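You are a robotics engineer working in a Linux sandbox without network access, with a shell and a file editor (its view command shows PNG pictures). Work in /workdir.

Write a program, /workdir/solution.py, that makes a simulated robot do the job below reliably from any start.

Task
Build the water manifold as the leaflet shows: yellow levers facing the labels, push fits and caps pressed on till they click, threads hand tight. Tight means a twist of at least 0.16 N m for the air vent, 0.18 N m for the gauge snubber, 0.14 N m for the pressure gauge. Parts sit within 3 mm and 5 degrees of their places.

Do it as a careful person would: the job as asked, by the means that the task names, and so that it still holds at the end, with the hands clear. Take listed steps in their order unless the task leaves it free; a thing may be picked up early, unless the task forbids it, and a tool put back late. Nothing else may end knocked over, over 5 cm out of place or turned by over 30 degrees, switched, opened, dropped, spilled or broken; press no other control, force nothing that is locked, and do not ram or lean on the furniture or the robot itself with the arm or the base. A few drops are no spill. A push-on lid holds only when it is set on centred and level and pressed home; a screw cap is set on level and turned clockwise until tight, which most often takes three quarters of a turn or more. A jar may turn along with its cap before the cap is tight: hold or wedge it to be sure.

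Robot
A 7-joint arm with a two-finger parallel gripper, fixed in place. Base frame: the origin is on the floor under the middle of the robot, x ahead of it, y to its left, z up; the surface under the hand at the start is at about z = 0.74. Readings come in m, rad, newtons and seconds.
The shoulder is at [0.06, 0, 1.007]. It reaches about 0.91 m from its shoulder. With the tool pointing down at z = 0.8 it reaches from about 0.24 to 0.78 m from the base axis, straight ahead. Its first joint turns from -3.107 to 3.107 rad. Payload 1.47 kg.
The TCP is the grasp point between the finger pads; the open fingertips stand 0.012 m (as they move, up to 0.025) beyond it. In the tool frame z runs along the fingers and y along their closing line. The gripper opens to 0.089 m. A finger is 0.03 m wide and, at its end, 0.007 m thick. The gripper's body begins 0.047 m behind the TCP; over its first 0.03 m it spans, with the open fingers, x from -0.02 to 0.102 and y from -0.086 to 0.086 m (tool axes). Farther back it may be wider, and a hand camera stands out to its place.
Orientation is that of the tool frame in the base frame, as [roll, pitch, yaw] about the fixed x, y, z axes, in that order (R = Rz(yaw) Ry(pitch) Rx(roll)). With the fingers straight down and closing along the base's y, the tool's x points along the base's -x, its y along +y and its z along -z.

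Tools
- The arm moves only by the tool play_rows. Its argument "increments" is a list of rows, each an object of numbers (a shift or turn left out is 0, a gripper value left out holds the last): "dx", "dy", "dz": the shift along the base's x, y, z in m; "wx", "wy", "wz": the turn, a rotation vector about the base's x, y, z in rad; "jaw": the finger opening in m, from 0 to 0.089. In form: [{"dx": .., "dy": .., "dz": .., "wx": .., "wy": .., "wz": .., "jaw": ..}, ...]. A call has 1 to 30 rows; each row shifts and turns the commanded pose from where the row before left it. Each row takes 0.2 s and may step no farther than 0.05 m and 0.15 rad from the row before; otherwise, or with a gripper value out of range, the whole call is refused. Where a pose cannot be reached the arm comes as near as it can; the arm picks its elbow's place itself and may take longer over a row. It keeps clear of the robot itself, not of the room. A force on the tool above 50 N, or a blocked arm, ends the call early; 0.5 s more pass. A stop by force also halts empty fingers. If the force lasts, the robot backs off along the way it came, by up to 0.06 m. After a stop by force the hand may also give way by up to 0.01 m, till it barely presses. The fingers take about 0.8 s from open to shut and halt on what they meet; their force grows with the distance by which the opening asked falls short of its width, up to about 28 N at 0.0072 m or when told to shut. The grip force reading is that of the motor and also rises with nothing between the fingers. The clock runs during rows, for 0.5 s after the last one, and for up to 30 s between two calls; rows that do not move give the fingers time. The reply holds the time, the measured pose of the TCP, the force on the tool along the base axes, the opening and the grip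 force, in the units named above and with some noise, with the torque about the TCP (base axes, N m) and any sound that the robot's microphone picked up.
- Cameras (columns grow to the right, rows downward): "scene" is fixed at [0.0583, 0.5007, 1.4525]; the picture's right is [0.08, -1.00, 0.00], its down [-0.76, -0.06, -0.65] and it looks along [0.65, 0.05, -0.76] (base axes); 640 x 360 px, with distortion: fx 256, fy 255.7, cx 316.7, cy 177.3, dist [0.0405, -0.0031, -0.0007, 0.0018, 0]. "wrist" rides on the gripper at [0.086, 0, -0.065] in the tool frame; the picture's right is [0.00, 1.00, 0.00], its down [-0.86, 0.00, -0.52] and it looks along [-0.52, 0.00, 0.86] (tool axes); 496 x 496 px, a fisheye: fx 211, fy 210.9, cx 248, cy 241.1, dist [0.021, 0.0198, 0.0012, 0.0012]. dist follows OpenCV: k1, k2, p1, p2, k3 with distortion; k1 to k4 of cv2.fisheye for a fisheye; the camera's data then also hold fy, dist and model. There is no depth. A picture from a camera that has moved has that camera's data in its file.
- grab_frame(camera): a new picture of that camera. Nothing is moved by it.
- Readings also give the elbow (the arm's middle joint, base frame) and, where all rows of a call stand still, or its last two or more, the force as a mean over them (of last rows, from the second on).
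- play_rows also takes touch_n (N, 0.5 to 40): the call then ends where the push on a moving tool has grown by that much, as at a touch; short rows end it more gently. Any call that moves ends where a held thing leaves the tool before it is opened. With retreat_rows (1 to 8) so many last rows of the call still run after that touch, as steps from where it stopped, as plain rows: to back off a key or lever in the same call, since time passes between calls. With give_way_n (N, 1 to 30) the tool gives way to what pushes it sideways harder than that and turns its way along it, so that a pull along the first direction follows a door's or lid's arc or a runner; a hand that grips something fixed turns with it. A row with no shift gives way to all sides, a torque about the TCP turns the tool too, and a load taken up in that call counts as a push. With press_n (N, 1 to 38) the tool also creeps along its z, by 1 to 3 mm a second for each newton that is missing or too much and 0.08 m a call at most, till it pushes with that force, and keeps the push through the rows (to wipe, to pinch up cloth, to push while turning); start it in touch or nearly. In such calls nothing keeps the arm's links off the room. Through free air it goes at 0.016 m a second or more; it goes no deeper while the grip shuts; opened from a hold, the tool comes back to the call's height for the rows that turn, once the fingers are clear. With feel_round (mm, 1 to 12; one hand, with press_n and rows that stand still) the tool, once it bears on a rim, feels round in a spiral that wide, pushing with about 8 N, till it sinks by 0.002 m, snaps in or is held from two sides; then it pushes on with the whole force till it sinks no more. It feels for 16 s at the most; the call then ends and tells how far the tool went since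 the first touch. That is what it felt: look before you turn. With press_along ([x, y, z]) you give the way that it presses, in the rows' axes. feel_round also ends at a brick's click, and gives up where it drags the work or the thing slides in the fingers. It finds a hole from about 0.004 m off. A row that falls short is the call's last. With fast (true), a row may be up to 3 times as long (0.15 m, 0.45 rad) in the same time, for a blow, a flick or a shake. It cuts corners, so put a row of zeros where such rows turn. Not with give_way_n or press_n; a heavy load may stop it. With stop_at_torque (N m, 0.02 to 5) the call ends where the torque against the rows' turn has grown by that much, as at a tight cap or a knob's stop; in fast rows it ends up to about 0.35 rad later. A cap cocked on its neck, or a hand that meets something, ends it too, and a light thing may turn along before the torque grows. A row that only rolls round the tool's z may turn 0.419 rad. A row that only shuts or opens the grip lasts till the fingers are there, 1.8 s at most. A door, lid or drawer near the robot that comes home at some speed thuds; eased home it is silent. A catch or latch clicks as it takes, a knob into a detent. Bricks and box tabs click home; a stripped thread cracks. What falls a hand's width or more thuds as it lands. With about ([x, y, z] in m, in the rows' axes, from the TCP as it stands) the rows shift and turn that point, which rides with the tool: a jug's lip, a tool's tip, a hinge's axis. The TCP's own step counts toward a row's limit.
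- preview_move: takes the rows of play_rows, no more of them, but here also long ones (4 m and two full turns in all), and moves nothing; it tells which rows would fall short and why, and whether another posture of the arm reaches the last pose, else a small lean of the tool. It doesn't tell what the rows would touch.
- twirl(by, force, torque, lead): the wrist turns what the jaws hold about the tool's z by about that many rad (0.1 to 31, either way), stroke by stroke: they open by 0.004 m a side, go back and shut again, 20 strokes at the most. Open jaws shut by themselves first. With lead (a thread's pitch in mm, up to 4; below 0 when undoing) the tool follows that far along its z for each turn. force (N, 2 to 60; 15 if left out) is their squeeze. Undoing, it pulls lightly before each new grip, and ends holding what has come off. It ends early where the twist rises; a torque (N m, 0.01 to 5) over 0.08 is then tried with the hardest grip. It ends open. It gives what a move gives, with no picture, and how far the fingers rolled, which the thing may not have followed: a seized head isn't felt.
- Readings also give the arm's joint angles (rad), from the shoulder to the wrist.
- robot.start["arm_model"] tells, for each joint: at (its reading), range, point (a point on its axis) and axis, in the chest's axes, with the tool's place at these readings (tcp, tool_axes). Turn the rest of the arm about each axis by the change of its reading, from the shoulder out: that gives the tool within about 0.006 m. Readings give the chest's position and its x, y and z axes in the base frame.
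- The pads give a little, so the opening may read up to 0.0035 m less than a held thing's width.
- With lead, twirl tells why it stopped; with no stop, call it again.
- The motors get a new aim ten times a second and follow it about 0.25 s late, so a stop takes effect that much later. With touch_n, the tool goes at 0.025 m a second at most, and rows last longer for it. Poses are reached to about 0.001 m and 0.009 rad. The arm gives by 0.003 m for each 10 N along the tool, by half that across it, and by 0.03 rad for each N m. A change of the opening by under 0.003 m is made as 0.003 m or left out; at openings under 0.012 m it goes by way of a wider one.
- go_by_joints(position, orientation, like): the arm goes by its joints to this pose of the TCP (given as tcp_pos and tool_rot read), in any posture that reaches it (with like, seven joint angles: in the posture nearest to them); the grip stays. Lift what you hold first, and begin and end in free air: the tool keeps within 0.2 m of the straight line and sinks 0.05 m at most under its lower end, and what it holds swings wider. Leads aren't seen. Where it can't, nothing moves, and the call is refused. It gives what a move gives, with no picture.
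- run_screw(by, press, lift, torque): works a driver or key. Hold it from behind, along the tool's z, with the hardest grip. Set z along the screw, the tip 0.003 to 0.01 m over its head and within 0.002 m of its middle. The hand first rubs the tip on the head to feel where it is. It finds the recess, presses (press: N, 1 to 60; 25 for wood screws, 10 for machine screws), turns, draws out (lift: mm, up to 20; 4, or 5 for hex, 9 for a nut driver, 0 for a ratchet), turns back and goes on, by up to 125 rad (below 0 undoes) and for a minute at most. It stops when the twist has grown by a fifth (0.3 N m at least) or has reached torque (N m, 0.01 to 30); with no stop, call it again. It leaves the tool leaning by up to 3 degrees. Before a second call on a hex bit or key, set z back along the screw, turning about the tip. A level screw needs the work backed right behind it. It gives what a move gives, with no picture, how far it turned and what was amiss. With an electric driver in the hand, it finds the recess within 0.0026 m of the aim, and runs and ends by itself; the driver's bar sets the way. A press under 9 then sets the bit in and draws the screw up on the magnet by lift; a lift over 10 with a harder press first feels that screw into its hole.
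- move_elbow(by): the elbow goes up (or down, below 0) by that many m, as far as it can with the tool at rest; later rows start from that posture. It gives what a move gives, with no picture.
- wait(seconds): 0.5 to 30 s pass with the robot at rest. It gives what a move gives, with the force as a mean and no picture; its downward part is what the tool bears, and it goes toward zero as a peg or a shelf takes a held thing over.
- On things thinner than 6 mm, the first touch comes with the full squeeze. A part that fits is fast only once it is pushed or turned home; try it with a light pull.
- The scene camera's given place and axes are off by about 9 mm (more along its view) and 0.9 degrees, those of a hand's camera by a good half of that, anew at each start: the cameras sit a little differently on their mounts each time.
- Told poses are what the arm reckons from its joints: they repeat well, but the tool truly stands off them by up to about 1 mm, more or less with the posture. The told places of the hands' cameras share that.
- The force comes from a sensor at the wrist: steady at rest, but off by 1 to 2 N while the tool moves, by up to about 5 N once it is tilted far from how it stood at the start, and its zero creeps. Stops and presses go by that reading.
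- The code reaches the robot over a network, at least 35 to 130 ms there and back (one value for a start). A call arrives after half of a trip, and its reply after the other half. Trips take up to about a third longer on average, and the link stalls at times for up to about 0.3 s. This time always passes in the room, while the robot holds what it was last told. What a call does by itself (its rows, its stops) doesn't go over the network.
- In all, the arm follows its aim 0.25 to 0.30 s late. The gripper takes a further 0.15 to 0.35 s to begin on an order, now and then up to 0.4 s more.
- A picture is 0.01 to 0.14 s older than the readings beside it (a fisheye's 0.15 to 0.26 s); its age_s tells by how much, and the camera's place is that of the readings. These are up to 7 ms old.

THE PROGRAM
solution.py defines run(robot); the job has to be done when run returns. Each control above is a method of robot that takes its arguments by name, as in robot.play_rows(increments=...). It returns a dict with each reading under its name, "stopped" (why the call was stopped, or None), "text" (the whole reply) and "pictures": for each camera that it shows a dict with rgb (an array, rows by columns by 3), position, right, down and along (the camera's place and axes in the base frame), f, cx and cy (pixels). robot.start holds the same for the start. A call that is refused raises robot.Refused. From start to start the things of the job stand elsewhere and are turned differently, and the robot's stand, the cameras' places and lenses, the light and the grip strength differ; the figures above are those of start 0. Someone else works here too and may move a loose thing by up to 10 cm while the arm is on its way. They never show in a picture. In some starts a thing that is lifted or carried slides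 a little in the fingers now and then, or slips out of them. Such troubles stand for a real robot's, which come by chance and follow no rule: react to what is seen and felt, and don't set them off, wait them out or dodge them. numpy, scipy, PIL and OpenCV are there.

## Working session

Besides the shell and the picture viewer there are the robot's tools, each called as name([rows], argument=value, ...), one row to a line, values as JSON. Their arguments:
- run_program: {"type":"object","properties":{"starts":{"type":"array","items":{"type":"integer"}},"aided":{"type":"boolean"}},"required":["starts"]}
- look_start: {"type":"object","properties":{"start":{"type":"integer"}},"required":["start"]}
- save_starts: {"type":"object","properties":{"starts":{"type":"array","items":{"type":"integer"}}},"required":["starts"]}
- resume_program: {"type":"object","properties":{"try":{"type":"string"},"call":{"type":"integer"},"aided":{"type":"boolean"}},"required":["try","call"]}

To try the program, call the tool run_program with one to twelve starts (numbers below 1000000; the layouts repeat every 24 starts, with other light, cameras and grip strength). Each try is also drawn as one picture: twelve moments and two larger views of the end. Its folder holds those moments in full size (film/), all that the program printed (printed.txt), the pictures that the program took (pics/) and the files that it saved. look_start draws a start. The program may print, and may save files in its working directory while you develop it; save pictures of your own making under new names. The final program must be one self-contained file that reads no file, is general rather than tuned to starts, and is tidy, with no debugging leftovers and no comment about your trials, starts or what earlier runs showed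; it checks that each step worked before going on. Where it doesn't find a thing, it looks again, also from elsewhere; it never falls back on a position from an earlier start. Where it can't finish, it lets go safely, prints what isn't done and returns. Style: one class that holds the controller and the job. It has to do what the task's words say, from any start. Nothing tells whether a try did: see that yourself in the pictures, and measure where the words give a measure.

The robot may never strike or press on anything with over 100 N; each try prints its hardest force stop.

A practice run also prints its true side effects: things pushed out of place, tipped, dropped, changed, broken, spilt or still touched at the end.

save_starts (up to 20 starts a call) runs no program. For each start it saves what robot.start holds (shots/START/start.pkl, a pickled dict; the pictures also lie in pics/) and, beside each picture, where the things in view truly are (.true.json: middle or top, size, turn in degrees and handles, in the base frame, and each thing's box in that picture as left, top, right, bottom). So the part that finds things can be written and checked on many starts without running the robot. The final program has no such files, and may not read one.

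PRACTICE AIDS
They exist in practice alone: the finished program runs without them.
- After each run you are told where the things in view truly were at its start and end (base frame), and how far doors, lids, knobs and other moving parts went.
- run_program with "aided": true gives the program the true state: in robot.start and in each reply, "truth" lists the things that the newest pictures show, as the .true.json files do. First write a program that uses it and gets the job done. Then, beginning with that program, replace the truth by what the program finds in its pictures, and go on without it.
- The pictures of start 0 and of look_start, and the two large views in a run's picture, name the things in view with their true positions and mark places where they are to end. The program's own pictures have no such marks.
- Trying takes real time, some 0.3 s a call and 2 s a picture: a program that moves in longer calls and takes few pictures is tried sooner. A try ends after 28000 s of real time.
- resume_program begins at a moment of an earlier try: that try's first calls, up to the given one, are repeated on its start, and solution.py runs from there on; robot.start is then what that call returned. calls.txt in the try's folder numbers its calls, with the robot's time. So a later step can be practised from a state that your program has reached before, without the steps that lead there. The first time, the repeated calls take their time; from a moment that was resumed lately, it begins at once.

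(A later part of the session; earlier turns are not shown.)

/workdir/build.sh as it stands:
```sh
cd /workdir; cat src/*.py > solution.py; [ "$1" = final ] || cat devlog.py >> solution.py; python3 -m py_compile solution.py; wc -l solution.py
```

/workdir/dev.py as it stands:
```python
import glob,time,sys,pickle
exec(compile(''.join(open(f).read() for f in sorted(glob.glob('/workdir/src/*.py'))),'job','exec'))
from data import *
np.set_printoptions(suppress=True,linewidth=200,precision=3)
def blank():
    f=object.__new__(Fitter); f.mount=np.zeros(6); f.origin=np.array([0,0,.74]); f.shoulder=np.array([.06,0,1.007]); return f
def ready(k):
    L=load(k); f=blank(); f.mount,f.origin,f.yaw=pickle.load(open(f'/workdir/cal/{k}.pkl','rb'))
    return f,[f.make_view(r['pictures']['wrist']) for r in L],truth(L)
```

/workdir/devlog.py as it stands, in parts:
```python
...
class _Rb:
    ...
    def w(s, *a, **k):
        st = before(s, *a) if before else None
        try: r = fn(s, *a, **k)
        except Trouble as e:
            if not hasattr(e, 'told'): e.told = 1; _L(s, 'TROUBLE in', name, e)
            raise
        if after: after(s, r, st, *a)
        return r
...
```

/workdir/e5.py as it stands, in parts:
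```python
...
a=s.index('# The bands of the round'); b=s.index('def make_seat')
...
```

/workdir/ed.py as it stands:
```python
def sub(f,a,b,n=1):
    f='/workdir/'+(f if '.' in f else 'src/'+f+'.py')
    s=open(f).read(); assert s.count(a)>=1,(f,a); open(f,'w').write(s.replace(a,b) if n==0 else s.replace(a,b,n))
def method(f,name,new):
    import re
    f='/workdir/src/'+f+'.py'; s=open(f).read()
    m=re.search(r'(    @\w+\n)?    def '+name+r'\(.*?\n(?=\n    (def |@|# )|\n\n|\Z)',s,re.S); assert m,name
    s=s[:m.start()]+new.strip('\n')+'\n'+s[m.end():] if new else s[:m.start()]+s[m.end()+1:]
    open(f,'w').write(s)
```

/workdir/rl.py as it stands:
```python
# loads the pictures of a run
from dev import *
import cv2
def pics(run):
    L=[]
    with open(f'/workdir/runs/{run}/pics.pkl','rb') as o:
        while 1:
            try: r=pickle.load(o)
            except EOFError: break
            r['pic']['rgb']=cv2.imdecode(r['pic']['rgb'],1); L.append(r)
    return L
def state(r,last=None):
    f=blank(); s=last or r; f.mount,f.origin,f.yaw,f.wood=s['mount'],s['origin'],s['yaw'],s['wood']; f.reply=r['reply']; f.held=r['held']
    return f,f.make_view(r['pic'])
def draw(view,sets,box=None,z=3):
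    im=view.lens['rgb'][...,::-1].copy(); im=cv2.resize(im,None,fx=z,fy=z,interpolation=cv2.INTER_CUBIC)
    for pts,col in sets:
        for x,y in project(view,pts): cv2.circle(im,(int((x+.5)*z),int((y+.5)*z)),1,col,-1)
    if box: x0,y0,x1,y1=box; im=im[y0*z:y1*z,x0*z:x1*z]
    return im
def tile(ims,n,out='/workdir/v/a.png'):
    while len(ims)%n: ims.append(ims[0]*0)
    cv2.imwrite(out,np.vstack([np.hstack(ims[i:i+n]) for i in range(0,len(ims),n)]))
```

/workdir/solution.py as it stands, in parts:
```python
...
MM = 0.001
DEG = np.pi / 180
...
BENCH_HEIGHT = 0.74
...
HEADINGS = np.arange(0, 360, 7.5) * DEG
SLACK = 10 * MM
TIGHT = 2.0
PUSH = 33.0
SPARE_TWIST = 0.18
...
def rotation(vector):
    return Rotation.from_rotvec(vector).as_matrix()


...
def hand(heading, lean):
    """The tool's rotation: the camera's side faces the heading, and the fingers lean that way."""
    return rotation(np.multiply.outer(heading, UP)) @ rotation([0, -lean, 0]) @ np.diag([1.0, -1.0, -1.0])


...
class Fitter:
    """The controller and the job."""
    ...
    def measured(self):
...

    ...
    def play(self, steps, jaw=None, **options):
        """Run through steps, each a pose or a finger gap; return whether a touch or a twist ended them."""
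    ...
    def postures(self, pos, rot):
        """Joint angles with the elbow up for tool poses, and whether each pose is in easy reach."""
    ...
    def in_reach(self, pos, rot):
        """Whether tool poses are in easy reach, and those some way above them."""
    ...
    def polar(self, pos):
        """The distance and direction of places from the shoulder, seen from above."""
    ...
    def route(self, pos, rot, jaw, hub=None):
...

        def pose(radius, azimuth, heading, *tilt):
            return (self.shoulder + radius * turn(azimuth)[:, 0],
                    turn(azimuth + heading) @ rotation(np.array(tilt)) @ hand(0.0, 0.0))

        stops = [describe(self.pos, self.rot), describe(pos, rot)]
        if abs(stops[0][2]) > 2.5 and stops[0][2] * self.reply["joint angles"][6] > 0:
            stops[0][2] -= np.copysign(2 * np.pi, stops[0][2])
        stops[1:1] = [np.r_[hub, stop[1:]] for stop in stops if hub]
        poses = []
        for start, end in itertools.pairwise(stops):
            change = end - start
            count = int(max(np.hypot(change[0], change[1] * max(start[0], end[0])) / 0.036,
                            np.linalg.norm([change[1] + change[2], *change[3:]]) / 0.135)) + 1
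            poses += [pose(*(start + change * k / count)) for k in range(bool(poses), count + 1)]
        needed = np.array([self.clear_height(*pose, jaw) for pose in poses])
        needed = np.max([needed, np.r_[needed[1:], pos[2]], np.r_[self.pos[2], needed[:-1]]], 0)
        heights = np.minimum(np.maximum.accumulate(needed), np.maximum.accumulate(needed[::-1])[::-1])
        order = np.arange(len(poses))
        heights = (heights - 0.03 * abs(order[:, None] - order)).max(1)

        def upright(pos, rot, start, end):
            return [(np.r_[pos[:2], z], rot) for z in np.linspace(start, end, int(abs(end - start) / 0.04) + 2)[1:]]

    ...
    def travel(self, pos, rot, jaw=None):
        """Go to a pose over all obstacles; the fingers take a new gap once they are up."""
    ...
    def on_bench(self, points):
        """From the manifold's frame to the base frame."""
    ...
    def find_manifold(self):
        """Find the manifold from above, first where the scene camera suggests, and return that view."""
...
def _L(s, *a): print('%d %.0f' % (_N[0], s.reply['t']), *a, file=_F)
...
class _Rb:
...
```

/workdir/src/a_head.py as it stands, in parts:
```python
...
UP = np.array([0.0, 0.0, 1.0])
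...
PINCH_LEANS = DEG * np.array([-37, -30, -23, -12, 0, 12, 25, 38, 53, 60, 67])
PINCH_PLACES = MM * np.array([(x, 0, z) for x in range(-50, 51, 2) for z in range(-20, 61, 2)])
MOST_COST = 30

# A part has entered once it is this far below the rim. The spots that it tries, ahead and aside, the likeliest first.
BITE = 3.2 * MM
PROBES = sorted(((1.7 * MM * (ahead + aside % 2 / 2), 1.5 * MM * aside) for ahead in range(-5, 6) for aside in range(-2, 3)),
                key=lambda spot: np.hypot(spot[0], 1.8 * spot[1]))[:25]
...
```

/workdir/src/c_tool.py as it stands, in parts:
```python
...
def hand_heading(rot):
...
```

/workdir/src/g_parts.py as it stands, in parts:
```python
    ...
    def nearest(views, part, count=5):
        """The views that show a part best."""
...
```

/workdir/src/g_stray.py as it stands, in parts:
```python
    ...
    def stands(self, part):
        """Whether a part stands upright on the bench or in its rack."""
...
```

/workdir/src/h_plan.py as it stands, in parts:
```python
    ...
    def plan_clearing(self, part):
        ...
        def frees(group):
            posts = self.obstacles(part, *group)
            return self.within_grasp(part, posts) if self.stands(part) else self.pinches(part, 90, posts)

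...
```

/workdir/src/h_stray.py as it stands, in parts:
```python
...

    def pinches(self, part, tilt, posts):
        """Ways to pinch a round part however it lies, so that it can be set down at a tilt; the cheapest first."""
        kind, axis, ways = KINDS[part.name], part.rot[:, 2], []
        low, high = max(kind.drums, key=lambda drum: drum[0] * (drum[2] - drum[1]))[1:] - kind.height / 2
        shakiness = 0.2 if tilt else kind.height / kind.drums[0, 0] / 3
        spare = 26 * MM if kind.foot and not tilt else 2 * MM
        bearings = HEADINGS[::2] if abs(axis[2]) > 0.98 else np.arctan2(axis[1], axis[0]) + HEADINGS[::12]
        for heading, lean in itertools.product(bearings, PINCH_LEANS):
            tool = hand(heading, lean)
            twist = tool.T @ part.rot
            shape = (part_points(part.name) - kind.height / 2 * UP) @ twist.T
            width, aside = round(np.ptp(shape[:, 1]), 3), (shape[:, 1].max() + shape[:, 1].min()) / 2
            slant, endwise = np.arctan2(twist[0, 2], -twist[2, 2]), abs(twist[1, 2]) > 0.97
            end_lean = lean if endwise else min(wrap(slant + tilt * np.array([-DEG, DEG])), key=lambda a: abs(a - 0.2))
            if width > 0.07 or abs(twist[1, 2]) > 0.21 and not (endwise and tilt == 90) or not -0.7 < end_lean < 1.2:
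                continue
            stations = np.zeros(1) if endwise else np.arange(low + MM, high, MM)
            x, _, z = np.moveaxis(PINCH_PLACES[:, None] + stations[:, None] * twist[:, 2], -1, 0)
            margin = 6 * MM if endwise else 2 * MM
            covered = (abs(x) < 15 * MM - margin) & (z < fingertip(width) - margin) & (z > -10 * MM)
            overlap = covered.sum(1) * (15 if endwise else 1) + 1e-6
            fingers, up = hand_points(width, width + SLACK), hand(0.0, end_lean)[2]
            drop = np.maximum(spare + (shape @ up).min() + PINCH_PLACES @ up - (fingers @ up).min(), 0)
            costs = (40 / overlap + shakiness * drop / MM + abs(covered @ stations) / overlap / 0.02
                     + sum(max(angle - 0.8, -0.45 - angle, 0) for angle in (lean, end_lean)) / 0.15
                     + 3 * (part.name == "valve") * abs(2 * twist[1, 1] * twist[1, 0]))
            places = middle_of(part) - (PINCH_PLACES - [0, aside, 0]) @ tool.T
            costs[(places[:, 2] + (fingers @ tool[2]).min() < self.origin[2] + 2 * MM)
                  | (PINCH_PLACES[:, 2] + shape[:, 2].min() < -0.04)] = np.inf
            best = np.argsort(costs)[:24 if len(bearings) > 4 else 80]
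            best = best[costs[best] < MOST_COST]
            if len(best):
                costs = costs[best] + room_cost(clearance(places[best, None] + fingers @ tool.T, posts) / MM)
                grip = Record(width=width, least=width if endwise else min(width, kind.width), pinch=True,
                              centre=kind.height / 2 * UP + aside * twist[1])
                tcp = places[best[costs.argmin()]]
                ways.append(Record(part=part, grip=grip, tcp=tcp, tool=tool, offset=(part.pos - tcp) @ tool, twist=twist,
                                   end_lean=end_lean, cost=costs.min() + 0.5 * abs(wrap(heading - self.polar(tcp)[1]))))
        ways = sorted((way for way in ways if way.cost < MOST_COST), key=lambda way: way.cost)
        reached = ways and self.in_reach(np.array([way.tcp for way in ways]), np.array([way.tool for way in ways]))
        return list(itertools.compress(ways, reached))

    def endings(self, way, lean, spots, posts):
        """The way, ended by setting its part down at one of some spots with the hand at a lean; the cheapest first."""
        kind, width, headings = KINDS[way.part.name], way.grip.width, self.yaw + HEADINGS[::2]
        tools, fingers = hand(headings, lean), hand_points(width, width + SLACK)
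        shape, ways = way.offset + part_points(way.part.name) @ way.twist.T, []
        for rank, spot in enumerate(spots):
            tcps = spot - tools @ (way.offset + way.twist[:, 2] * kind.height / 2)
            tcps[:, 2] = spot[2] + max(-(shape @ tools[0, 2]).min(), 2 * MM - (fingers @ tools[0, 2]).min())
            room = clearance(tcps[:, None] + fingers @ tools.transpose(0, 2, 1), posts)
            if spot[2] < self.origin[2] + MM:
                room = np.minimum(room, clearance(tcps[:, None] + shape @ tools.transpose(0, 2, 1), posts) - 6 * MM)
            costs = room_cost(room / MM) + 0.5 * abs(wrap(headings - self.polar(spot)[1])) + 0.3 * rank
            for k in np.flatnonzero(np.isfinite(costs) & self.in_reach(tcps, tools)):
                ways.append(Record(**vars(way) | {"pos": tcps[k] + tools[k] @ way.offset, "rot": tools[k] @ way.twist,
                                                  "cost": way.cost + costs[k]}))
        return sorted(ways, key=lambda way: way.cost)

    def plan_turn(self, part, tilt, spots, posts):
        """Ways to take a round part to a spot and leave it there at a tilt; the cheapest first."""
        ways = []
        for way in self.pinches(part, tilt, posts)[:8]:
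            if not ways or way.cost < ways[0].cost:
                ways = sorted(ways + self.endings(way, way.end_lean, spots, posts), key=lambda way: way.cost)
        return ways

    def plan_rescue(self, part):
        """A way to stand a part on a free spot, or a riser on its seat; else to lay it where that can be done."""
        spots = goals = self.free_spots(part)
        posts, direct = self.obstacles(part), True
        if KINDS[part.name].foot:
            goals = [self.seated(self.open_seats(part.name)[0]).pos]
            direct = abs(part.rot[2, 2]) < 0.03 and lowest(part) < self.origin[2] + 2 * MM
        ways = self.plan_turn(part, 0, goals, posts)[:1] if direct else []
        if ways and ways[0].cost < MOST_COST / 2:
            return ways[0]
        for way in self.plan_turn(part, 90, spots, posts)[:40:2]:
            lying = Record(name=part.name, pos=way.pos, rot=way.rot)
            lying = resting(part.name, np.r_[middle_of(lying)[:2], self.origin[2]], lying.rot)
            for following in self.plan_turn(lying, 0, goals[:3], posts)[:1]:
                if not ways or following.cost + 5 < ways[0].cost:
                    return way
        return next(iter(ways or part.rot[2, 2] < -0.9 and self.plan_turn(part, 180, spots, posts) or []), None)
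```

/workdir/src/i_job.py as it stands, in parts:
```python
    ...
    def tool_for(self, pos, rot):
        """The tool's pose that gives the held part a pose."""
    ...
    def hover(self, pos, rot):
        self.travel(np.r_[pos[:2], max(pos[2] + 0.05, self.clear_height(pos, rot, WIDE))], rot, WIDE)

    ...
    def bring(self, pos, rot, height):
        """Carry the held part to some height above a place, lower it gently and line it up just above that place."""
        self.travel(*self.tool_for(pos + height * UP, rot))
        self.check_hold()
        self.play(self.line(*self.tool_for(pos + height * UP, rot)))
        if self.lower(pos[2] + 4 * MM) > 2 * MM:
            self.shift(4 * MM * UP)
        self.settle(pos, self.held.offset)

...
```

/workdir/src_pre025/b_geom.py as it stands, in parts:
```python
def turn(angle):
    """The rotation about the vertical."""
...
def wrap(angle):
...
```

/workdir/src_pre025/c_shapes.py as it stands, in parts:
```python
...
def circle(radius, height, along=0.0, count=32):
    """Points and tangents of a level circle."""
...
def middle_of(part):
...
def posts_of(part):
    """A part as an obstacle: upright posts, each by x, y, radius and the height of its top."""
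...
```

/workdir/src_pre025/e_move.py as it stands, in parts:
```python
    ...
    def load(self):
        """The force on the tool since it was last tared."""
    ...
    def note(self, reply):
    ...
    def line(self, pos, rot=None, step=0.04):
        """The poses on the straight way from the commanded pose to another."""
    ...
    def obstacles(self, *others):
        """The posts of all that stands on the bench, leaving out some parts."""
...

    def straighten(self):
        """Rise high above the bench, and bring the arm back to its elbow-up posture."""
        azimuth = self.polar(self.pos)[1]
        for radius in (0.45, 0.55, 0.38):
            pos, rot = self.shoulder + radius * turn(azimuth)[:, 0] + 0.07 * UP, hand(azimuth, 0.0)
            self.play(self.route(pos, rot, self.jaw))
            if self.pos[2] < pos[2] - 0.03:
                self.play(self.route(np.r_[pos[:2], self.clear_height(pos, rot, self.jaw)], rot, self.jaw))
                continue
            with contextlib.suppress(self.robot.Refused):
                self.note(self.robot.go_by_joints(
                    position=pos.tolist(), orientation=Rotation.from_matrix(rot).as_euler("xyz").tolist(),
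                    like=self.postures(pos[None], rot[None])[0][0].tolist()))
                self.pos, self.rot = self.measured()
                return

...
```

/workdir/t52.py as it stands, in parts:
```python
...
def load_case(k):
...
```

View /workdir/v/a.png

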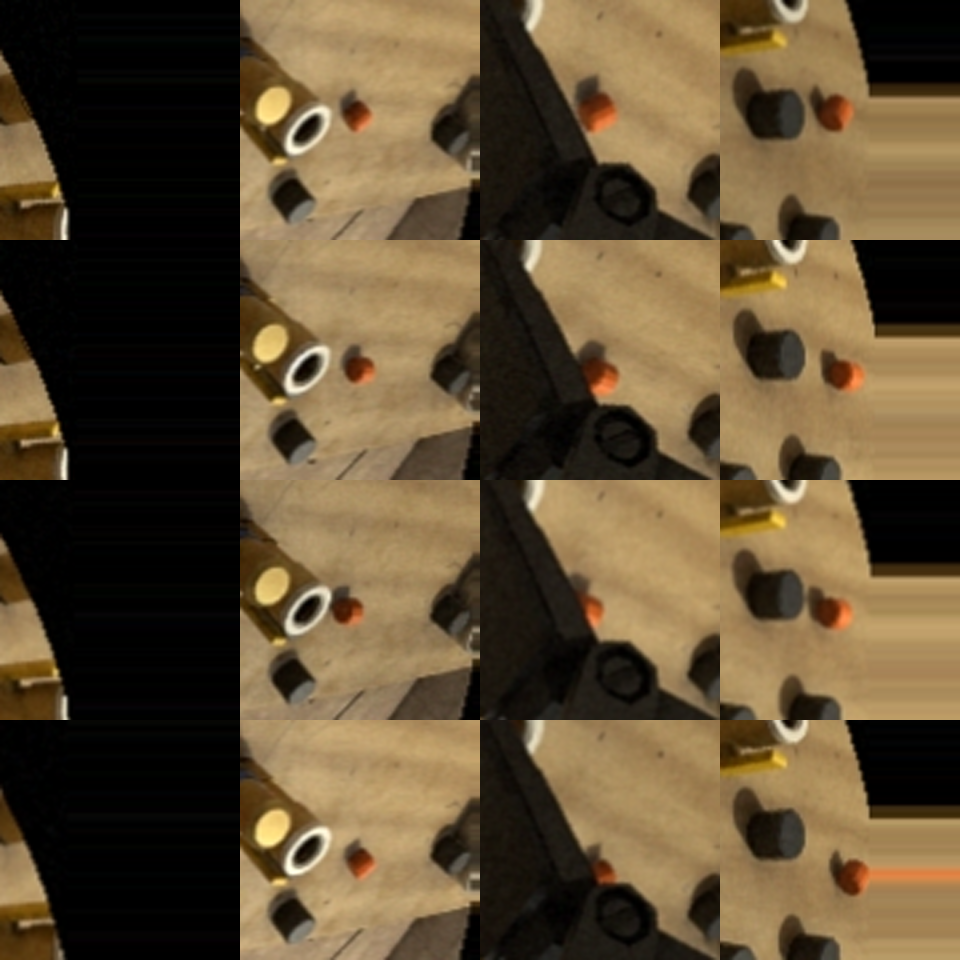

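```bash
cd /workdir; cat > e2.py <<'EOF'
from ed import *
sub('e_move','''        stops[1:1] = [np.r_[hub, stop[1:]] for stop in stops if hub]
''','''        mild = [np.r_[stop[:3], stop[3:] * min(1.0, MILD_LEAN / (np.linalg.norm(stop[3:]) + 1e-9))] for stop in stops]
        if np.linalg.norm(stops[1] - stops[0]) < 0.5:
            mild = stops
        stops[1:1] = [mild[0], *(np.r_[hub, stop[1:]] for stop in mild if hub), mild[1]]
''')
sub('e_move','''            count = int(max(np.hypot(change[0], change[1] * max(start[0], end[0])) / 0.036,
                            np.linalg.norm([change[1] + change[2], *change[3:]]) / 0.135)) + 1
            poses += [pose(*(start + change * k / count)) for k in range(bool(poses), count + 1)]
''','''            count = np.ceil(max(np.hypot(change[0], change[1] * max(start[0], end[0])) / 0.036,
                                np.linalg.norm([change[1] + change[2], *change[3:]]) / 0.135))
            poses += [pose(*(start + change * k / count)) for k in np.arange(count) + 1]
''')
sub('e_move','''        poses = []
        for start, end in itertools.pairwise(stops):''','''        poses = [pose(*stops[0])]
        for start, end in itertools.pairwise(stops):''')
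sub('a_head','SLACK = 10 * MM\n','SLACK = 10 * MM\nMILD_LEAN = 39 * DEG\n')
EOF
python3 e2.py; sh build.sh; cat > devwrist.py <<'EOF'

def run(robot):
    rb = _Rb(robot); f = rb.f = Fitter(rb); rng = np.random.default_rng(int(abs(robot.start['tcp_pos'][1]) * 1e4))
    f.find_manifold(); f.fixtures = np.array([[0.0, 0.0, 2.0, BENCH_HEIGHT + 0.115]]); f.play([0.03])
    J = lambda: np.round(f.reply['joint angles'], 1).tolist()
    def wrist():
        arm = f.arm; frame, origin = np.eye(3), np.zeros(3)
        for k, (point, axis, angle) in enumerate(zip(arm.points, arm.axes, np.array(f.reply['joint angles']) - arm.at)):
            p = origin + frame @ point
            if k == 5: return round((p[2] - f.measured()[0][2]) * 1e3)
            frame = frame @ rotation(axis * angle); origin = p - frame @ point
    for trial in range(26):
        p = f.on_bench([rng.uniform(-.22, .22), rng.uniform(-.28, -.06), .17]); r, az = f.polar(p); h = rng.uniform(-100, 100); lean = rng.choice([53, 60])
        R = hand(az + h * DEG, lean * DEG)
        q = f.on_bench([rng.uniform(-.22, .22), rng.uniform(-.28, -.1), .2]); R2 = hand(f.polar(q)[1] + rng.uniform(-90, 90) * DEG, (lean - 90) * DEG)
        if not f.in_reach(np.array([p, q]), np.array([R, R2])).all(): continue
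        s = 'r %.2f h %4.0f l %d plan j5 %.1f j6 %.1f |' % (r, h, lean, *f.postures(p[None], R[None])[0][0][4:6])
        try:
            n = _N[0]; f.travel(p, R); s += ' %d calls %s wz %d |' % (_N[0] - n, J(), wrist())
            n = _N[0]; f.travel(q, R2); s += ' %d calls %s' % (_N[0] - n, J()[2:6])
        except Trouble as e: s += ' TROUBLE %s' % J()
        _L(f, 'W', s)
EOF
cat devwrist.py >> solution.py
```

```text
1903 solution.py
```

run_program(starts=[120,122])

```text
start 120: the program ran to its end; ended at 128 s after 26 calls; force stops 0; side effects: none; picture: runs/026_start120/film.png
truly, at the start (base frame, m): label bar middle [0.658, 0.283, 0.747], turned -45.0 degrees; push-fit valve middle [0.297, 0.456, 0.77], turned -46.0 degrees; red riser middle [0.374, 0.474, 0.799], turned -42.0 degrees; test cap middle [0.459, 0.269, 0.75], turned 43.0 degrees; push-fit valve middle [0.327, 0.422, 0.77], turned -53.0 degrees; red riser middle [0.445, 0.41, 0.799], turned -42.0 degrees; test cap middle [0.488, 0.21, 0.75], turned 125.0 degrees; push-fit valve middle [0.377, 0.354, 0.77], turned 97.0 degrees; blue riser middle [0.338, 0.506, 0.799], turned -42.0 degrees; test cap middle [0.545, 0.122, 0.75], turned -48.0 degrees; push-fit valve middle [0.254, 0.413, 0.77], turned 166.0 degrees; blue riser middle [0.481, 0.378, 0.799], turned -42.0 degrees; test cap middle [0.518, 0.256, 0.75], turned 143.0 degrees; push-fit valve middle [0.379, 0.569, 0.77], turned -97.0 degrees; blue riser middle [0.409, 0.442, 0.799], turned -42.0 degrees; test cap middle [0.598, 0.249, 0.75], turned -119.0 degrees
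truly, at the end (base frame, m): label bar middle [0.658, 0.283, 0.747], turned -45.0 degrees; push-fit valve middle [0.297, 0.456, 0.77], turned -46.0 degrees; red riser middle [0.374, 0.474, 0.799], turned -42.0 degrees; test cap middle [0.459, 0.269, 0.75], turned 43.0 degrees; push-fit valve middle [0.327, 0.422, 0.77], turned -53.0 degrees; red riser middle [0.445, 0.41, 0.799], turned -42.0 degrees; test cap middle [0.488, 0.21, 0.75], turned 125.0 degrees; push-fit valve middle [0.377, 0.354, 0.77], turned 97.0 degrees; blue riser middle [0.338, 0.506, 0.799], turned -42.0 degrees; test cap middle [0.545, 0.122, 0.75], turned -48.0 degrees; push-fit valve middle [0.254, 0.413, 0.77], turned 166.0 degrees; blue riser middle [0.481, 0.378, 0.799], turned -42.0 degrees; test cap middle [0.518, 0.256, 0.75], turned 143.0 degrees; push-fit valve middle [0.379, 0.569, 0.77], turned -97.0 degrees; blue riser middle [0.409, 0.442, 0.799], turned -42.0 degrees; test cap middle [0.598, 0.249, 0.75], turned -119.0 degrees

start 122: the program ran to its end; ended at 126 s after 31 calls; force stops 0; side effects: none; picture: runs/026_start122/film.png
truly, at the start (base frame, m): label bar middle [0.515, 0.515, 0.747], turned 0.0 degrees; push-fit valve middle [0.348, 0.389, 0.77], turned -171.0 degrees; red riser middle [0.186, 0.474, 0.799], turned 1.0 degrees; test cap middle [0.432, 0.332, 0.75], turned 180.0 degrees; push-fit valve middle [0.181, 0.763, 0.77], turned -122.0 degrees; red riser middle [0.282, 0.476, 0.799], turned 1.0 degrees; test cap middle [0.207, 0.541, 0.75], turned 101.0 degrees; push-fit valve middle [0.262, 0.385, 0.77], turned -166.0 degrees; blue riser middle [0.138, 0.472, 0.799], turned 1.0 degrees; test cap middle [0.468,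 0.398, 0.75], turned 98.0 degrees; push-fit valve middle [0.079, 0.4, 0.77], turned -49.0 degrees; blue riser middle [0.33, 0.477, 0.799], turned 1.0 degrees; test cap middle [0.646, 0.378, 0.75], turned -42.0 degrees; push-fit valve middle [0.34, 0.54, 0.77], turned 39.0 degrees; blue riser middle [0.234, 0.475, 0.799], turned 1.0 degrees; test cap middle [0.512, 0.337, 0.75], turned 65.0 degrees
truly, at the end (base frame, m): label bar middle [0.515, 0.515, 0.747], turned 0.0 degrees; push-fit valve middle [0.348, 0.389, 0.77], turned -171.0 degrees; red riser middle [0.186, 0.474, 0.799], turned 1.0 degrees; test cap middle [0.432, 0.332, 0.75], turned 180.0 degrees; push-fit valve middle [0.181, 0.763, 0.77], turned -122.0 degrees; red riser middle [0.282, 0.476, 0.799], turned 1.0 degrees; test cap middle [0.207, 0.541, 0.75], turned 101.0 degrees; push-fit valve middle [0.262, 0.385, 0.77], turned -166.0 degrees; blue riser middle [0.138, 0.472, 0.799], turned 1.0 degrees; test cap middle [0.468, 0.398, 0.75], turned 98.0 degrees; push-fit valve middle [0.079, 0.4, 0.77], turned -49.0 degrees; blue riser middle [0.33, 0.477, 0.799], turned 1.0 degrees; push-fit valve middle [0.34, 0.54, 0.77], turned 39.0 degrees; blue riser middle [0.234, 0.475, 0.799], turned 1.0 degrees; test cap middle [0.512, 0.337, 0.75], turned 65.0 degrees; air vent middle [0.163, 0.379, 0.772], turned -25.0 degrees
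```

```bash
cd /workdir; grep -h " W " runs/026_start12[02]/trace.txt | cut -d' ' -f4- | sed 's/, / /g'
```

```text
r 0.64 h  -75 l 53 plan j5 -1.0 j6 1.3 | 1 calls [1.2 0.7 -0.3 1.5 -0.8 1.2 2.0] wz 173 | 1 calls [0.3 1.3 -0.1 1.9]
r 0.45 h  -47 l 60 plan j5 -1.5 j6 0.9 | 1 calls [0.6 -0.1 0.7 2.5 -1.5 0.9 2.4] wz 171 | 1 calls [0.4 1.4 0.2 1.5]
r 0.55 h   96 l 53 plan j5 0.8 j6 1.5 | 1 calls [-0.4 0.7 0.8 1.6 0.4 1.3 -2.0] wz 175 | 1 calls [0.5 1.8 -0.7 1.5]
r 0.67 h  -73 l 53 plan j5 -1.0 j6 1.2 | 1 calls [0.7 0.8 -0.2 1.3 -0.8 1.2 1.9] wz 170 | 1 calls [0.5 1.9 -0.7 1.4]
r 0.61 h  -81 l 60 plan j5 -1.0 j6 1.4 | 1 calls [1.1 0.7 0.1 1.5 -1.1 1.4 2.2] wz 162 | 1 calls [0.4 1.8 -0.5 1.5]
r 0.59 h  -32 l 53 plan j5 -1.6 j6 0.5 | 1 calls [0.7 0.2 0.0 2.1 -1.7 0.5 2.1] wz 179 | 1 calls [0.4 1.0 -0.8 1.8]
r 0.58 h  -63 l 60 plan j5 -1.3 j6 1.1 | 1 calls [1.1 0.4 0.2 1.9 -1.3 1.2 2.2] wz 164 | 1 calls [0.5 1.0 -0.6 1.8]
r 0.58 h   72 l 60 plan j5 1.2 j6 1.2 | 1 calls [-0.6 0.8 1.1 1.9 0.4 0.8 -1.8] wz 141 | 1 calls [0.3 1.1 0.1 1.7]
r 0.53 h   80 l 60 plan j5 1.1 j6 1.4 | 1 calls [-0.7 0.5 0.6 1.9 0.8 1.2 -2.2] wz 162 | 1 calls [0.3 1.3 0.3 1.5]
r 0.54 h  -27 l 53 plan j5 -1.8 j6 0.4 | 1 calls [0.4 0.1 0.0 2.3 -1.8 0.4 2.2] wz 184 | 1 calls [0.4 1.3 -0.4 1.9]
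r 0.53 h   45 l 53 plan j5 1.4 j6 0.7 | 1 calls [-0.1 0.1 0.5 2.3 1.4 0.7 -2.1] wz 182 | 1 calls [0.4 1.5 -0.8 1.5]
r 0.46 h   11 l 53 plan j5 2.4 j6 0.2 | 1 calls [1.4 -0.2 -0.2 2.5 2.5 0.2 -2.6] wz 201 | 1 calls [0.5 1.1 -0.0 1.9]
r 0.64 h  -65 l 60 plan j5 -1.2 j6 1.2 | 1 calls [1.2 0.6 0.0 1.6 -1.2 1.2 2.1] wz 159 | 1 calls [0.5 1.1 -0.4 1.9]
r 0.62 h   59 l 53 plan j5 1.2 j6 1.0 | 1 calls [-0.2 0.9 1.2 1.9 0.1 0.5 -1.4] wz 140 | 3 calls [-0.0 1.2 0.5 1.7]
r 0.44 h   13 l 53 plan j5 2.4 j6 0.2 | 1 calls [2.3 -0.5 -1.3 2.9 0.2 -0.5 -0.6] wz 100 | 3 calls [-0.1 1.6 -0.6 1.4]
r 0.65 h  -38 l 53 plan j5 -1.5 j6 0.6 | 1 calls [1.8 0.7 -1.1 2.0 -0.7 0.2 1.6] wz 151 | 1 calls [0.2 2.0 -0.5 1.5]
r 0.66 h   -2 l 60 plan j5 0.1 j6 -0.6 | 2 calls [0.0 0.5 0.7 1.9 -2.6 0.3 2.3] wz 168 | 1 calls [0.2 1.2 0.0 1.8]
r 0.41 h  -65 l 60 plan j5 -1.2 j6 1.2 | 1 calls [1.0 -0.0 0.5 2.5 -1.2 1.2 2.4] wz 172 | 1 calls [-0.0 1.7 0.0 1.7]
r 0.66 h  -69 l 60 plan j5 -1.2 j6 1.2 | 1 calls [1.6 0.8 -0.6 1.5 -0.8 1.0 2.0] wz 147 | 1 calls [-0.0 1.1 0.2 1.8]
r 0.56 h  -95 l 60 plan j5 -0.9 j6 1.6 | 1 calls [1.8 0.7 -0.2 1.5 -0.8 1.5 2.2] wz 165 | 1 calls [-0.2 1.9 0.4 1.5]
r 0.67 h  -34 l 53 plan j5 -1.5 j6 0.5 | 1 calls [1.6 0.7 -0.9 1.9 -0.8 0.1 1.6] wz 150 | 1 calls [-0.2 1.4 0.7 1.4]
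r 0.45 h  -23 l 60 plan j5 -2.1 j6 0.5 | 1 calls [1.1 -0.2 0.2 2.7 -2.1 0.5 2.5] wz 177 | 1 calls [-0.1 1.3 0.3 1.7]
```

```bash
cd /workdir; ls runs/025_start122/film | head -20; python3 tv.py 025_start122 326 346 | cut -c1-130 | head -12; python3 - <<'EOF'
import cv2,glob,numpy as np
fs=sorted(glob.glob('/workdir/runs/025_start122/film/*'))
im=cv2.imread('/workdir/runs/025_start122/film.png'); print(im.shape)
cv2.imwrite('/workdir/v/a.png',im[:600])
EOF
```

```text
00_0s.png
01_110s.png
02_227s.png
03_483s.png
04_960s.png
05_1345s.png
06_1904s.png
07_2598s.png
08_3588s.png
09_4202s.png
10_4903s.png
11_5468s.png
326 714 AGAIN 149s missing {} ['pressure gauge [230.9 -261.9 24.5] yaw 165.4 tilt 90.0 0.17']
326 714 MOVE pressure gauge [230.9 -261.9 24.5] yaw 165.4 tilt 90.0 > [212. -260. 0.] tilt 0 lean 60 head -105 cost 6.6 PINCH end 
326 714 pick
 327 730.1 19 tcp [198.2 -252.8 91. ] e [0.5 0.5 -0.1] F [0.5 -0.3 0.5] T -0.01 g 88.8 j3 0.8 ['hardest press of base, trunk or ar
 328 731.7 2 tcp [198.5 -252.8 86. ] e [0.8 0.5 0.3] F [0.5 -0.1 0.6] T -0.02 g 58.8 j3 0.8 ['hardest press of base, trunk or arm 
 329 732.5 1 tcp [197. -253.9 85.5] e [-0.1 -0.2 -0.2] F [0.4 -0.1 0.7] T -0.03 g 58.8 j3 0.8 ['hardest press of base, trunk or ar
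 330 733.2 1 tcp [198.5 -252.8 85.9] e [0.9 0.5 0.2] F [0.3 -0.1 0.6] T -0.03 g 58.8 j3 0.8 ['hardest press of base, trunk or arm 
 331 734.0 1 tcp [197.2 -253.8 85.7] e [0.2 -0.1 0. ] F [0.4 -0.2 0.6] T -0.02 g 58.8 j3 0.8 ['hardest press of base, trunk or arm
 332 734.8 1 tcp [197.7 -253.3 85.6] e [0.3 0.1 -0.1] F [0.2 -0.3 0.4] T -0.01 g 58.8 j3 0.8 ['hardest press of base, trunk or arm
 333 737.3 2 {tn 5} tcp [197.7 -253.4 36.6] e [0.3 -0. 0.3] F [0.5 -0.3 0.7] T -0.01 g 58.8 j3 0.7 ['hardest press of base, trunk 
 334 739.2 1 tcp [197.6 -253.3 36.5] e [0.2 0.1 0.2] F [0.2 0.1 0.7] T -0.05 g 49.6 j3 0.7 ['hardest press of base, trunk or arm s
 335 740.4 3 foot [231.2 -261.6 52.2] e [0.5 0.5 -0.1] F [0.4 0. -0.3] T -0.04 g 49.6 j3 0.7 ['hardest press of base, trunk or arm
(1000, 1280, 3)
```

View /workdir/v/a.png

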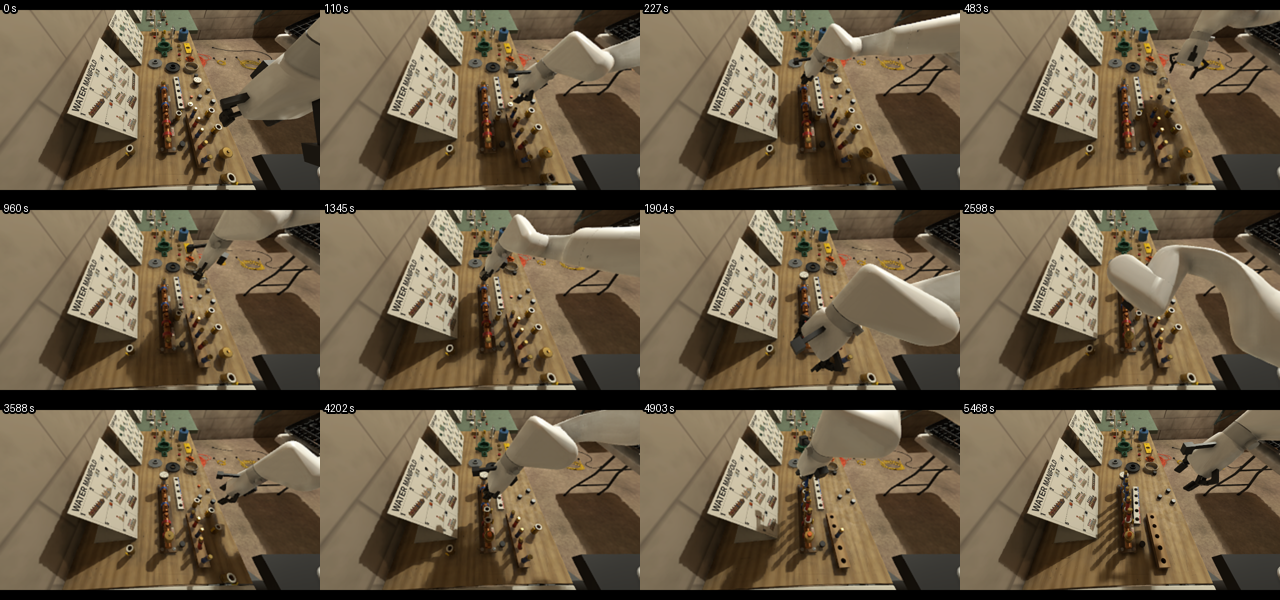

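```bash
cd /workdir; cat > st.py <<'EOF'
# saved states of a run
from rl import *
START=pickle.load(open(sorted(glob.glob('shots/*/start.pkl'))[0],'rb'))
def states(run):
    L=[]
    with open(f'/workdir/runs/{run}/states.pkl','rb') as o:
        while 1:
            try: L.append(pickle.load(o))
            except EOFError: return L
def at(run,n):
    d=min(states(run),key=lambda d:abs(d['n']-n)); f=Fitter(Record(start=START)); vars(f).update(d); return f
def B(f,p): return ((p-f.origin)@turn(f.yaw)*1e3).round(0)
def desc(f,p): return '%s %s t%.0f y%.0f'%(p.name,B(f,middle_of(p)),np.arccos(np.clip(p.rot[2,2],-1,1))/DEG,wrap(np.arctan2(p.rot[1,2],p.rot[0,2])-f.yaw)/DEG)
def say(f,w):
    if not w: return 'NONE'
    s='%s > %s tilt %.0f lean %.0f head %.0f c%.1f'%(desc(f,w.part),B(f,w.pos),np.arccos(np.clip(w.rot[2,2],-1,1))/DEG,np.arcsin(w.tool[2,0])/DEG,wrap(hand_heading(w.tool)-f.yaw-np.pi/2)/DEG,w.cost)
    return s+(' PINCH end %.0f'%(w.end_lean/DEG) if w.grip and w.grip.pinch else '')
def plot(f,marks=()):
    im=np.full((700,860,3),255,np.uint8)
    P=f.obstacles(); P=P[np.argsort(P[:,3])]
    for x,y,r,t in P:
        u,n,_=B(f,np.array([x,y,0])); c=int(np.clip(230-(t-f.origin[2])*1100,0,230)); cv2.circle(im,(int(u+430),int(300-n)),int(r*1e3),(c,c,c),-1)
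    for p in f.loose:
        if not f.stands(p) or any(p is q for q in marks):
            for x,y,r,t in posts_of(p): u,n,_=B(f,np.array([x,y,0])); cv2.circle(im,(int(u+430),int(300-n)),int(r*1e3),(0,0,255),-1)
    return im[100:640]
EOF
cat > t63.py <<'EOF'
from st import *
ims=[]
for run,n,name,pt in (('025_start121',1712,'blue riser',0),('025_start122',2664,'label bar',0),('025_start125',1469,'test cap',0)):
    f=at(run,n); p=[p for p in f.loose if p.name==name][-1]; print(desc(f,p),f.polar(p.pos),B(f,f.shoulder)); a=plot(f,[p])[:,80:780]
    A=[r for r in pics(run) if n-70<r['n']<=n]; V=[state(r,A[-1])[1] for r in A]; v=f.nearest(V,p,1)[0]
    ims.append(cv2.resize(np.hstack([a[:420],v.lens['rgb'][:420,:,::-1]]),None,fx=.85,fy=.85))
tile(ims,1)
EOF
python3 t63.py
```

```text
blue riser [-89.  49.   9.] t90 y-6 (np.float64(0.624635593390341), np.float64(0.9512629820877859)) [ -36. -562.  267.]
label bar [ 49. -67.   7.] t0 y0 (np.float64(0.6513494350673092), np.float64(0.9730585236187677)) [-318. -605.  267.]
test cap [170.  78.   9.] t0 y45 (np.float64(0.7071334241668866), np.float64(0.5625029732145905)) [  14. -612.  267.]
```

View /workdir/v/a.png

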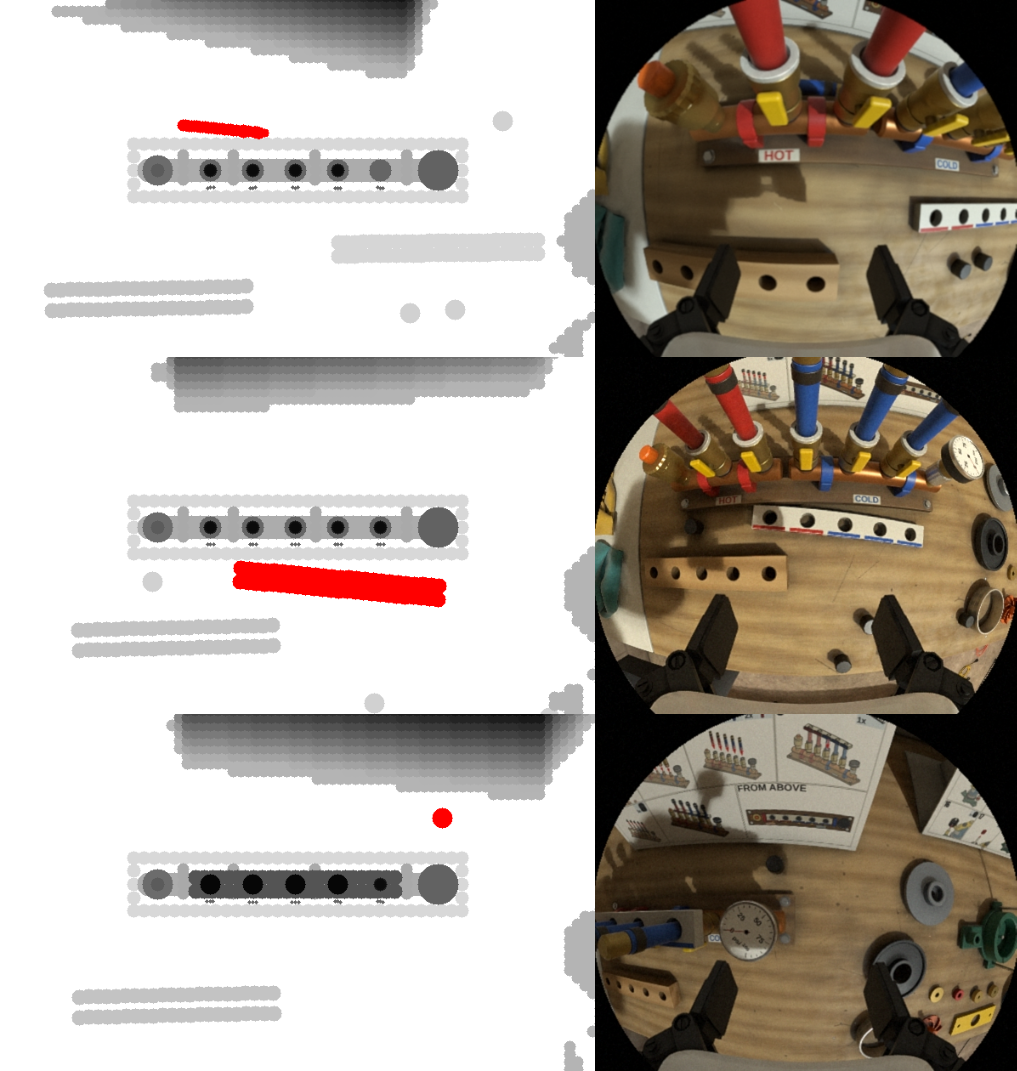

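```bash
cd /workdir; cat > e3.py <<'EOF'
from ed import *
# rolls, tilted set-down, wrist bend
sub('h_stray','def pinches(self, part, tilt, posts):','def pinches(self, part, tilt, posts, rolls=(0,)):')
sub('h_stray','''        shakiness = 0.2 if tilt else kind.height / kind.drums[0, 0] / 3
''','''        shakiness = 0.2 if tilt > 45 else kind.height / kind.drums[0, 0] / 2
''')
sub('h_stray','''        for heading, lean in itertools.product(bearings, PINCH_LEANS):
            tool = hand(heading, lean)
''','''        for heading, lean, roll in itertools.product(bearings, PINCH_LEANS, rolls):
            tool = rotation(roll * DEG * turn(heading)[:, 0]) @ hand(heading, lean)
''')
sub('h_stray','''            costs = (40 / overlap + shakiness * drop / MM + abs(covered @ stations) / overlap / 0.02
''','''            costs = (40 / overlap + shakiness * drop / MM + abs(covered @ stations) / overlap / 0.02 + abs(roll) / 8
''')
sub('h_stray','''np.array([way.tool for way in ways]))
''','''np.array([way.tool for way in ways]), BENT)
''')
sub('h_stray','self.in_reach(tcps, tools)):','self.in_reach(tcps, tools, BENT)):')
sub('h_stray','''        for way in self.pinches(part, tilt, posts)[:8]:
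''','''        for way in (self.pinches(part, tilt, posts) or self.pinches(part, tilt, posts, ROLLS))[:8]:
''')
sub('h_stray','''        ways = self.plan_turn(part, 0, goals, posts)[:1] if direct else []
''','''        tilt = CAP_TILT * ("cap" in part.name and part.rot[2, 2] < 0.9)
        ways = self.plan_turn(part, tilt, goals, posts)[:1] if direct else []
''')
sub('h_stray','self.plan_turn(lying, 0, goals[:3], posts)','self.plan_turn(lying, tilt, goals[:3], posts)')
sub('h_plan','self.pinches(part, 90, posts)','self.pinches(part, 90, posts, (0, *ROLLS))')
sub('a_head','MOST_COST = 30\n','MOST_COST = 30\nROLLS = (-11, 11, -22, 22)\nCAP_TILT = 30\nBENT = 0.4\n')
method('e_move','in_reach','''
    def in_reach(self, pos, rot, bend=-np.inf):
        """Whether tool poses are in easy reach with the wrist bent at least so far, and those some way above them."""
        angles, reached = self.postures(np.vstack([pos, pos + 0.07 * UP]), np.vstack([rot, rot]))
        return (reached & (angles[:, 5] > bend)).reshape(2, -1).all(0)
''')
sub('e_move','''    def straighten(self):''','''    def approach(self, pos, rot, jaw=None):
        """Travel to a pose; where the hand leans steeply, stop above it first and bring the elbow up."""
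        if rot[2, 2] < -np.cos(MILD_LEAN):
            return self.travel(pos, rot, jaw)
        self.travel(pos + 0.05 * UP, rot, jaw)
        with contextlib.suppress(self.robot.Refused):
            self.note(self.robot.move_elbow(by=0.2))
        self.play(self.line(pos, rot))

    def straighten(self):''')
sub('i_job','''        self.travel(np.r_[pos[:2], max(pos[2] + 0.05''','''        self.approach(np.r_[pos[:2], max(pos[2] + 0.05''')
sub('i_job','''        self.travel(*self.tool_for(pos + height * UP, rot))''','''        self.approach(*self.tool_for(pos + height * UP, rot))''')
EOF
python3 e3.py; cat > t64.py <<'EOF'
from st import *
import t52
C=[]
for run,n,name in (('025_start121',1712,'blue riser'),('025_start125',1469,'test cap'),('025_start122',1348,'vent cap'),('025_start120',2151,'test cap'),('025_start124',701,'air vent'),('025_start124',1623,'red riser')):
    f=at(run,n); C.append((run,f,[p for p in f.loose if p.name==name][-1]))
for k in range(73,79):
    f=t52.load_case(k); C+=[(k,f,p) for p in f.loose if p.name!='label bar' and not f.stands(p) and B(f,middle_of(p))[0]<350]
if __name__=='__main__':
  for i,(k,f,p) in list(enumerate(C))[int(sys.argv[1])::2]:
    t0=time.time(); w=f.plan_rescue(p); print(i,k,say(f,w) if w else desc(f,p)+' NONE','roll %.0f'%(np.arcsin(w.tool[2,1])/DEG) if w else '','%.0fs'%(time.time()-t0),flush=True)
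EOF
export OMP_NUM_THREADS=1; (python3 t64.py 0 > /tmp/o0 2>&1 & python3 t64.py 1 > /tmp/o1 2>&1; wait); cat /tmp/o0 /tmp/o1 | sort -n | sed 's/\. */ /g; s/PINCH //' | cut -c1-140
```

```text
0 025_start121 blue riser [-89 49 9 ] t90 y-6 NONE  3s
1 025_start125 test cap [170 78 9 ] t0 y45 NONE  66s
2 025_start122 vent cap [ 153 -200 9 ] t90 y-44 > [ 162 -215 4 ] tilt 30 lean 0 head -134 c6 2 end 60 roll 0 1s
3 025_start120 test cap [  35 -277 12 ] t90 y134 > [  41 -263 6 ] tilt 30 lean -12 head 44 c3 2 end 48 roll 0 1s
4 025_start124 air vent [ 137 -235 19 ] t90 y-107 > [ 140 -236 0 ] tilt 0 lean 58 head -17 c9 2 end -30 roll 11 1s
5 025_start124 red riser [-137 -236 9 ] t90 y-61 > [-228 -198 9 ] tilt 90 lean 0 head 29 c3 6 end 0 roll 0 1s
6 73 blue riser [ -40 -140 9 ] t90 y115 NONE  2s
7 73 pressure gauge [-247 135 18 ] t180 y0 > [ 217 -159 24 ] tilt 90 lean 53 head -30 c7 0 end -37 roll 0 4s
8 73 gauge snubber [-256 -92 14 ] t90 y-6 > [ 185 -167 14 ] tilt 90 lean -12 head -6 c3 0 end -12 roll 0 3s
9 73 test cap [ -92 -199 12 ] t90 y-63 NONE  2s
10 73 test cap [  53 -128 13 ] t85 y7 NONE  3s
11 73 valve [-272 -202 13 ] t90 y90 > [ 185 -213 15 ] tilt 90 lean 0 head 0 c5 2 end 0 roll 0 2s
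12 74 pressure gauge [162 123 18 ] t180 y0 NONE  46s
13 74 valve [-95 -73 13 ] t90 y-174 > [  49 -212 15 ] tilt 90 lean -12 head 6 c6 5 end -12 roll 0 5s
14 74 valve [ -62 -241 13 ] t90 y-121 > [ -28 -212 0 ] tilt 0 lean 52 head -31 c13 9 end -37 roll -11 1s
15 74 vent cap [-102 -45 6 ] t180 y0 NONE  14s
16 75 test cap [-358 -196 12 ] t90 y65 > [-264 -238 6 ] tilt 30 lean -12 head -25 c3 3 end 48 roll 0 1s
17 75 pressure gauge [236 7 24 ] t90 y-15 > [ 236 -236 0 ] tilt 0 lean -23 head -105 c8 4 end 67 roll 0 2s
18 75 valve [ -89 -240 13 ] t90 y154 > [ 224 -200 0 ] tilt 0 lean -23 head 64 c8 5 end 67 roll 0 1s
19 75 air vent [-324 -113 19 ] t90 y-118 > [-268 -236 0 ] tilt 0 lean 53 head -28 c4 5 end -37 roll 0 1s
20 75 valve [-56 -77 13 ] t90 y-56 > [ 239 -175 13 ] tilt 90 lean 0 head 34 c4 5 end 0 roll 0 3s
21 75 red riser [ 49 -86 22 ] t89 y-56 > [ 148 -126 9 ] tilt 90 lean 0 head 34 c4 2 end 1 roll 0 2s
22 76 test cap [  -9 -165 9 ] t180 y-135 > [  63 -244 22 ] tilt 90 lean -30 head -105 c10 0 end 60 roll 0 5s
23 76 vent cap [  5 -47 9 ] t90 y40 NONE  1s
24 76 valve [-222 -199 31 ] t44 y107 > [-208 -236 0 ] tilt 0 lean 0 head 17 c4 7 end 44 roll 0 1s
25 76 blue riser [-209 -80 9 ] t91 y-171 > [-254 -280 9 ] tilt 90 lean 0 head 99 c5 0 end 1 roll 0 3s
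26 76 gauge snubber [  44 -167 14 ] t90 y-89 > [  26 -212 14 ] tilt 90 lean -23 head -89 c3 5 end -23 roll 0 3s
27 77 red riser [-39 101 9 ] t90 y16 NONE  4s
28 77 gauge snubber [ -47 -109 23 ] t41 y-3 NONE  5s
29 77 valve [-84 110 13 ] t90 y-162 NONE  10s
30 77 test cap [ 98 -62 12 ] t90 y84 > [ 186 -149 12 ] tilt 90 lean -23 head -6 c21 3 end -23 roll 0 3s
31 77 pressure gauge [  86 -142 18 ] t180 y0 > [ 197 -148 24 ] tilt 90 lean 53 head 150 c22 1 end -37 roll 0 4s
32 77 test cap [-128 -101 12 ] t90 y-91 NONE  3s
33 77 valve [-153 66 13 ] t90 y137 > [-217 -261 13 ] tilt 90 lean 0 head 47 c4 2 end 0 roll 0 3s
34 78 valve [-247 -277 13 ] t90 y179 > [  -4 -200 0 ] tilt 0 lean -30 head 89 c7 5 end 60 roll 0 3s
35 78 red riser [-156 -82 9 ] t90 y123 NONE  2s
36 78 gauge snubber [ -20 -101 14 ] t90 y49 > [   3 -193 14 ] tilt 90 lean 0 head -41 c3 8 end 0 roll 0 4s
37 78 valve [-259 -108 13 ] t90 y-174 > [ -12 -228 18 ] tilt 90 lean 0 head 96 c10 9 end 0 roll -11 4s
38 78 air vent [-153 89 19 ] t90 y108 > [  42 -198 18 ] tilt 90 lean 25 head 18 c10 9 end 25 roll -11 16s
39 78 valve [-194 -101 13 ] t90 y43 > [ -25 -179 14 ] tilt 90 lean 25 head 133 c15 2 end 25 roll 0 4s
40 78 test cap [  20 -103 12 ] t90 y-177 > [  24 -169 12 ] tilt 90 lean 38 head 93 c14 4 end 38 roll 0 4s
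41 78 pressure gauge [220 -66 33 ] t7 y-153 > [ 249 -153 1 ] tilt 4 lean 12 head -30 c3 5 end 6 roll 0 6s
```

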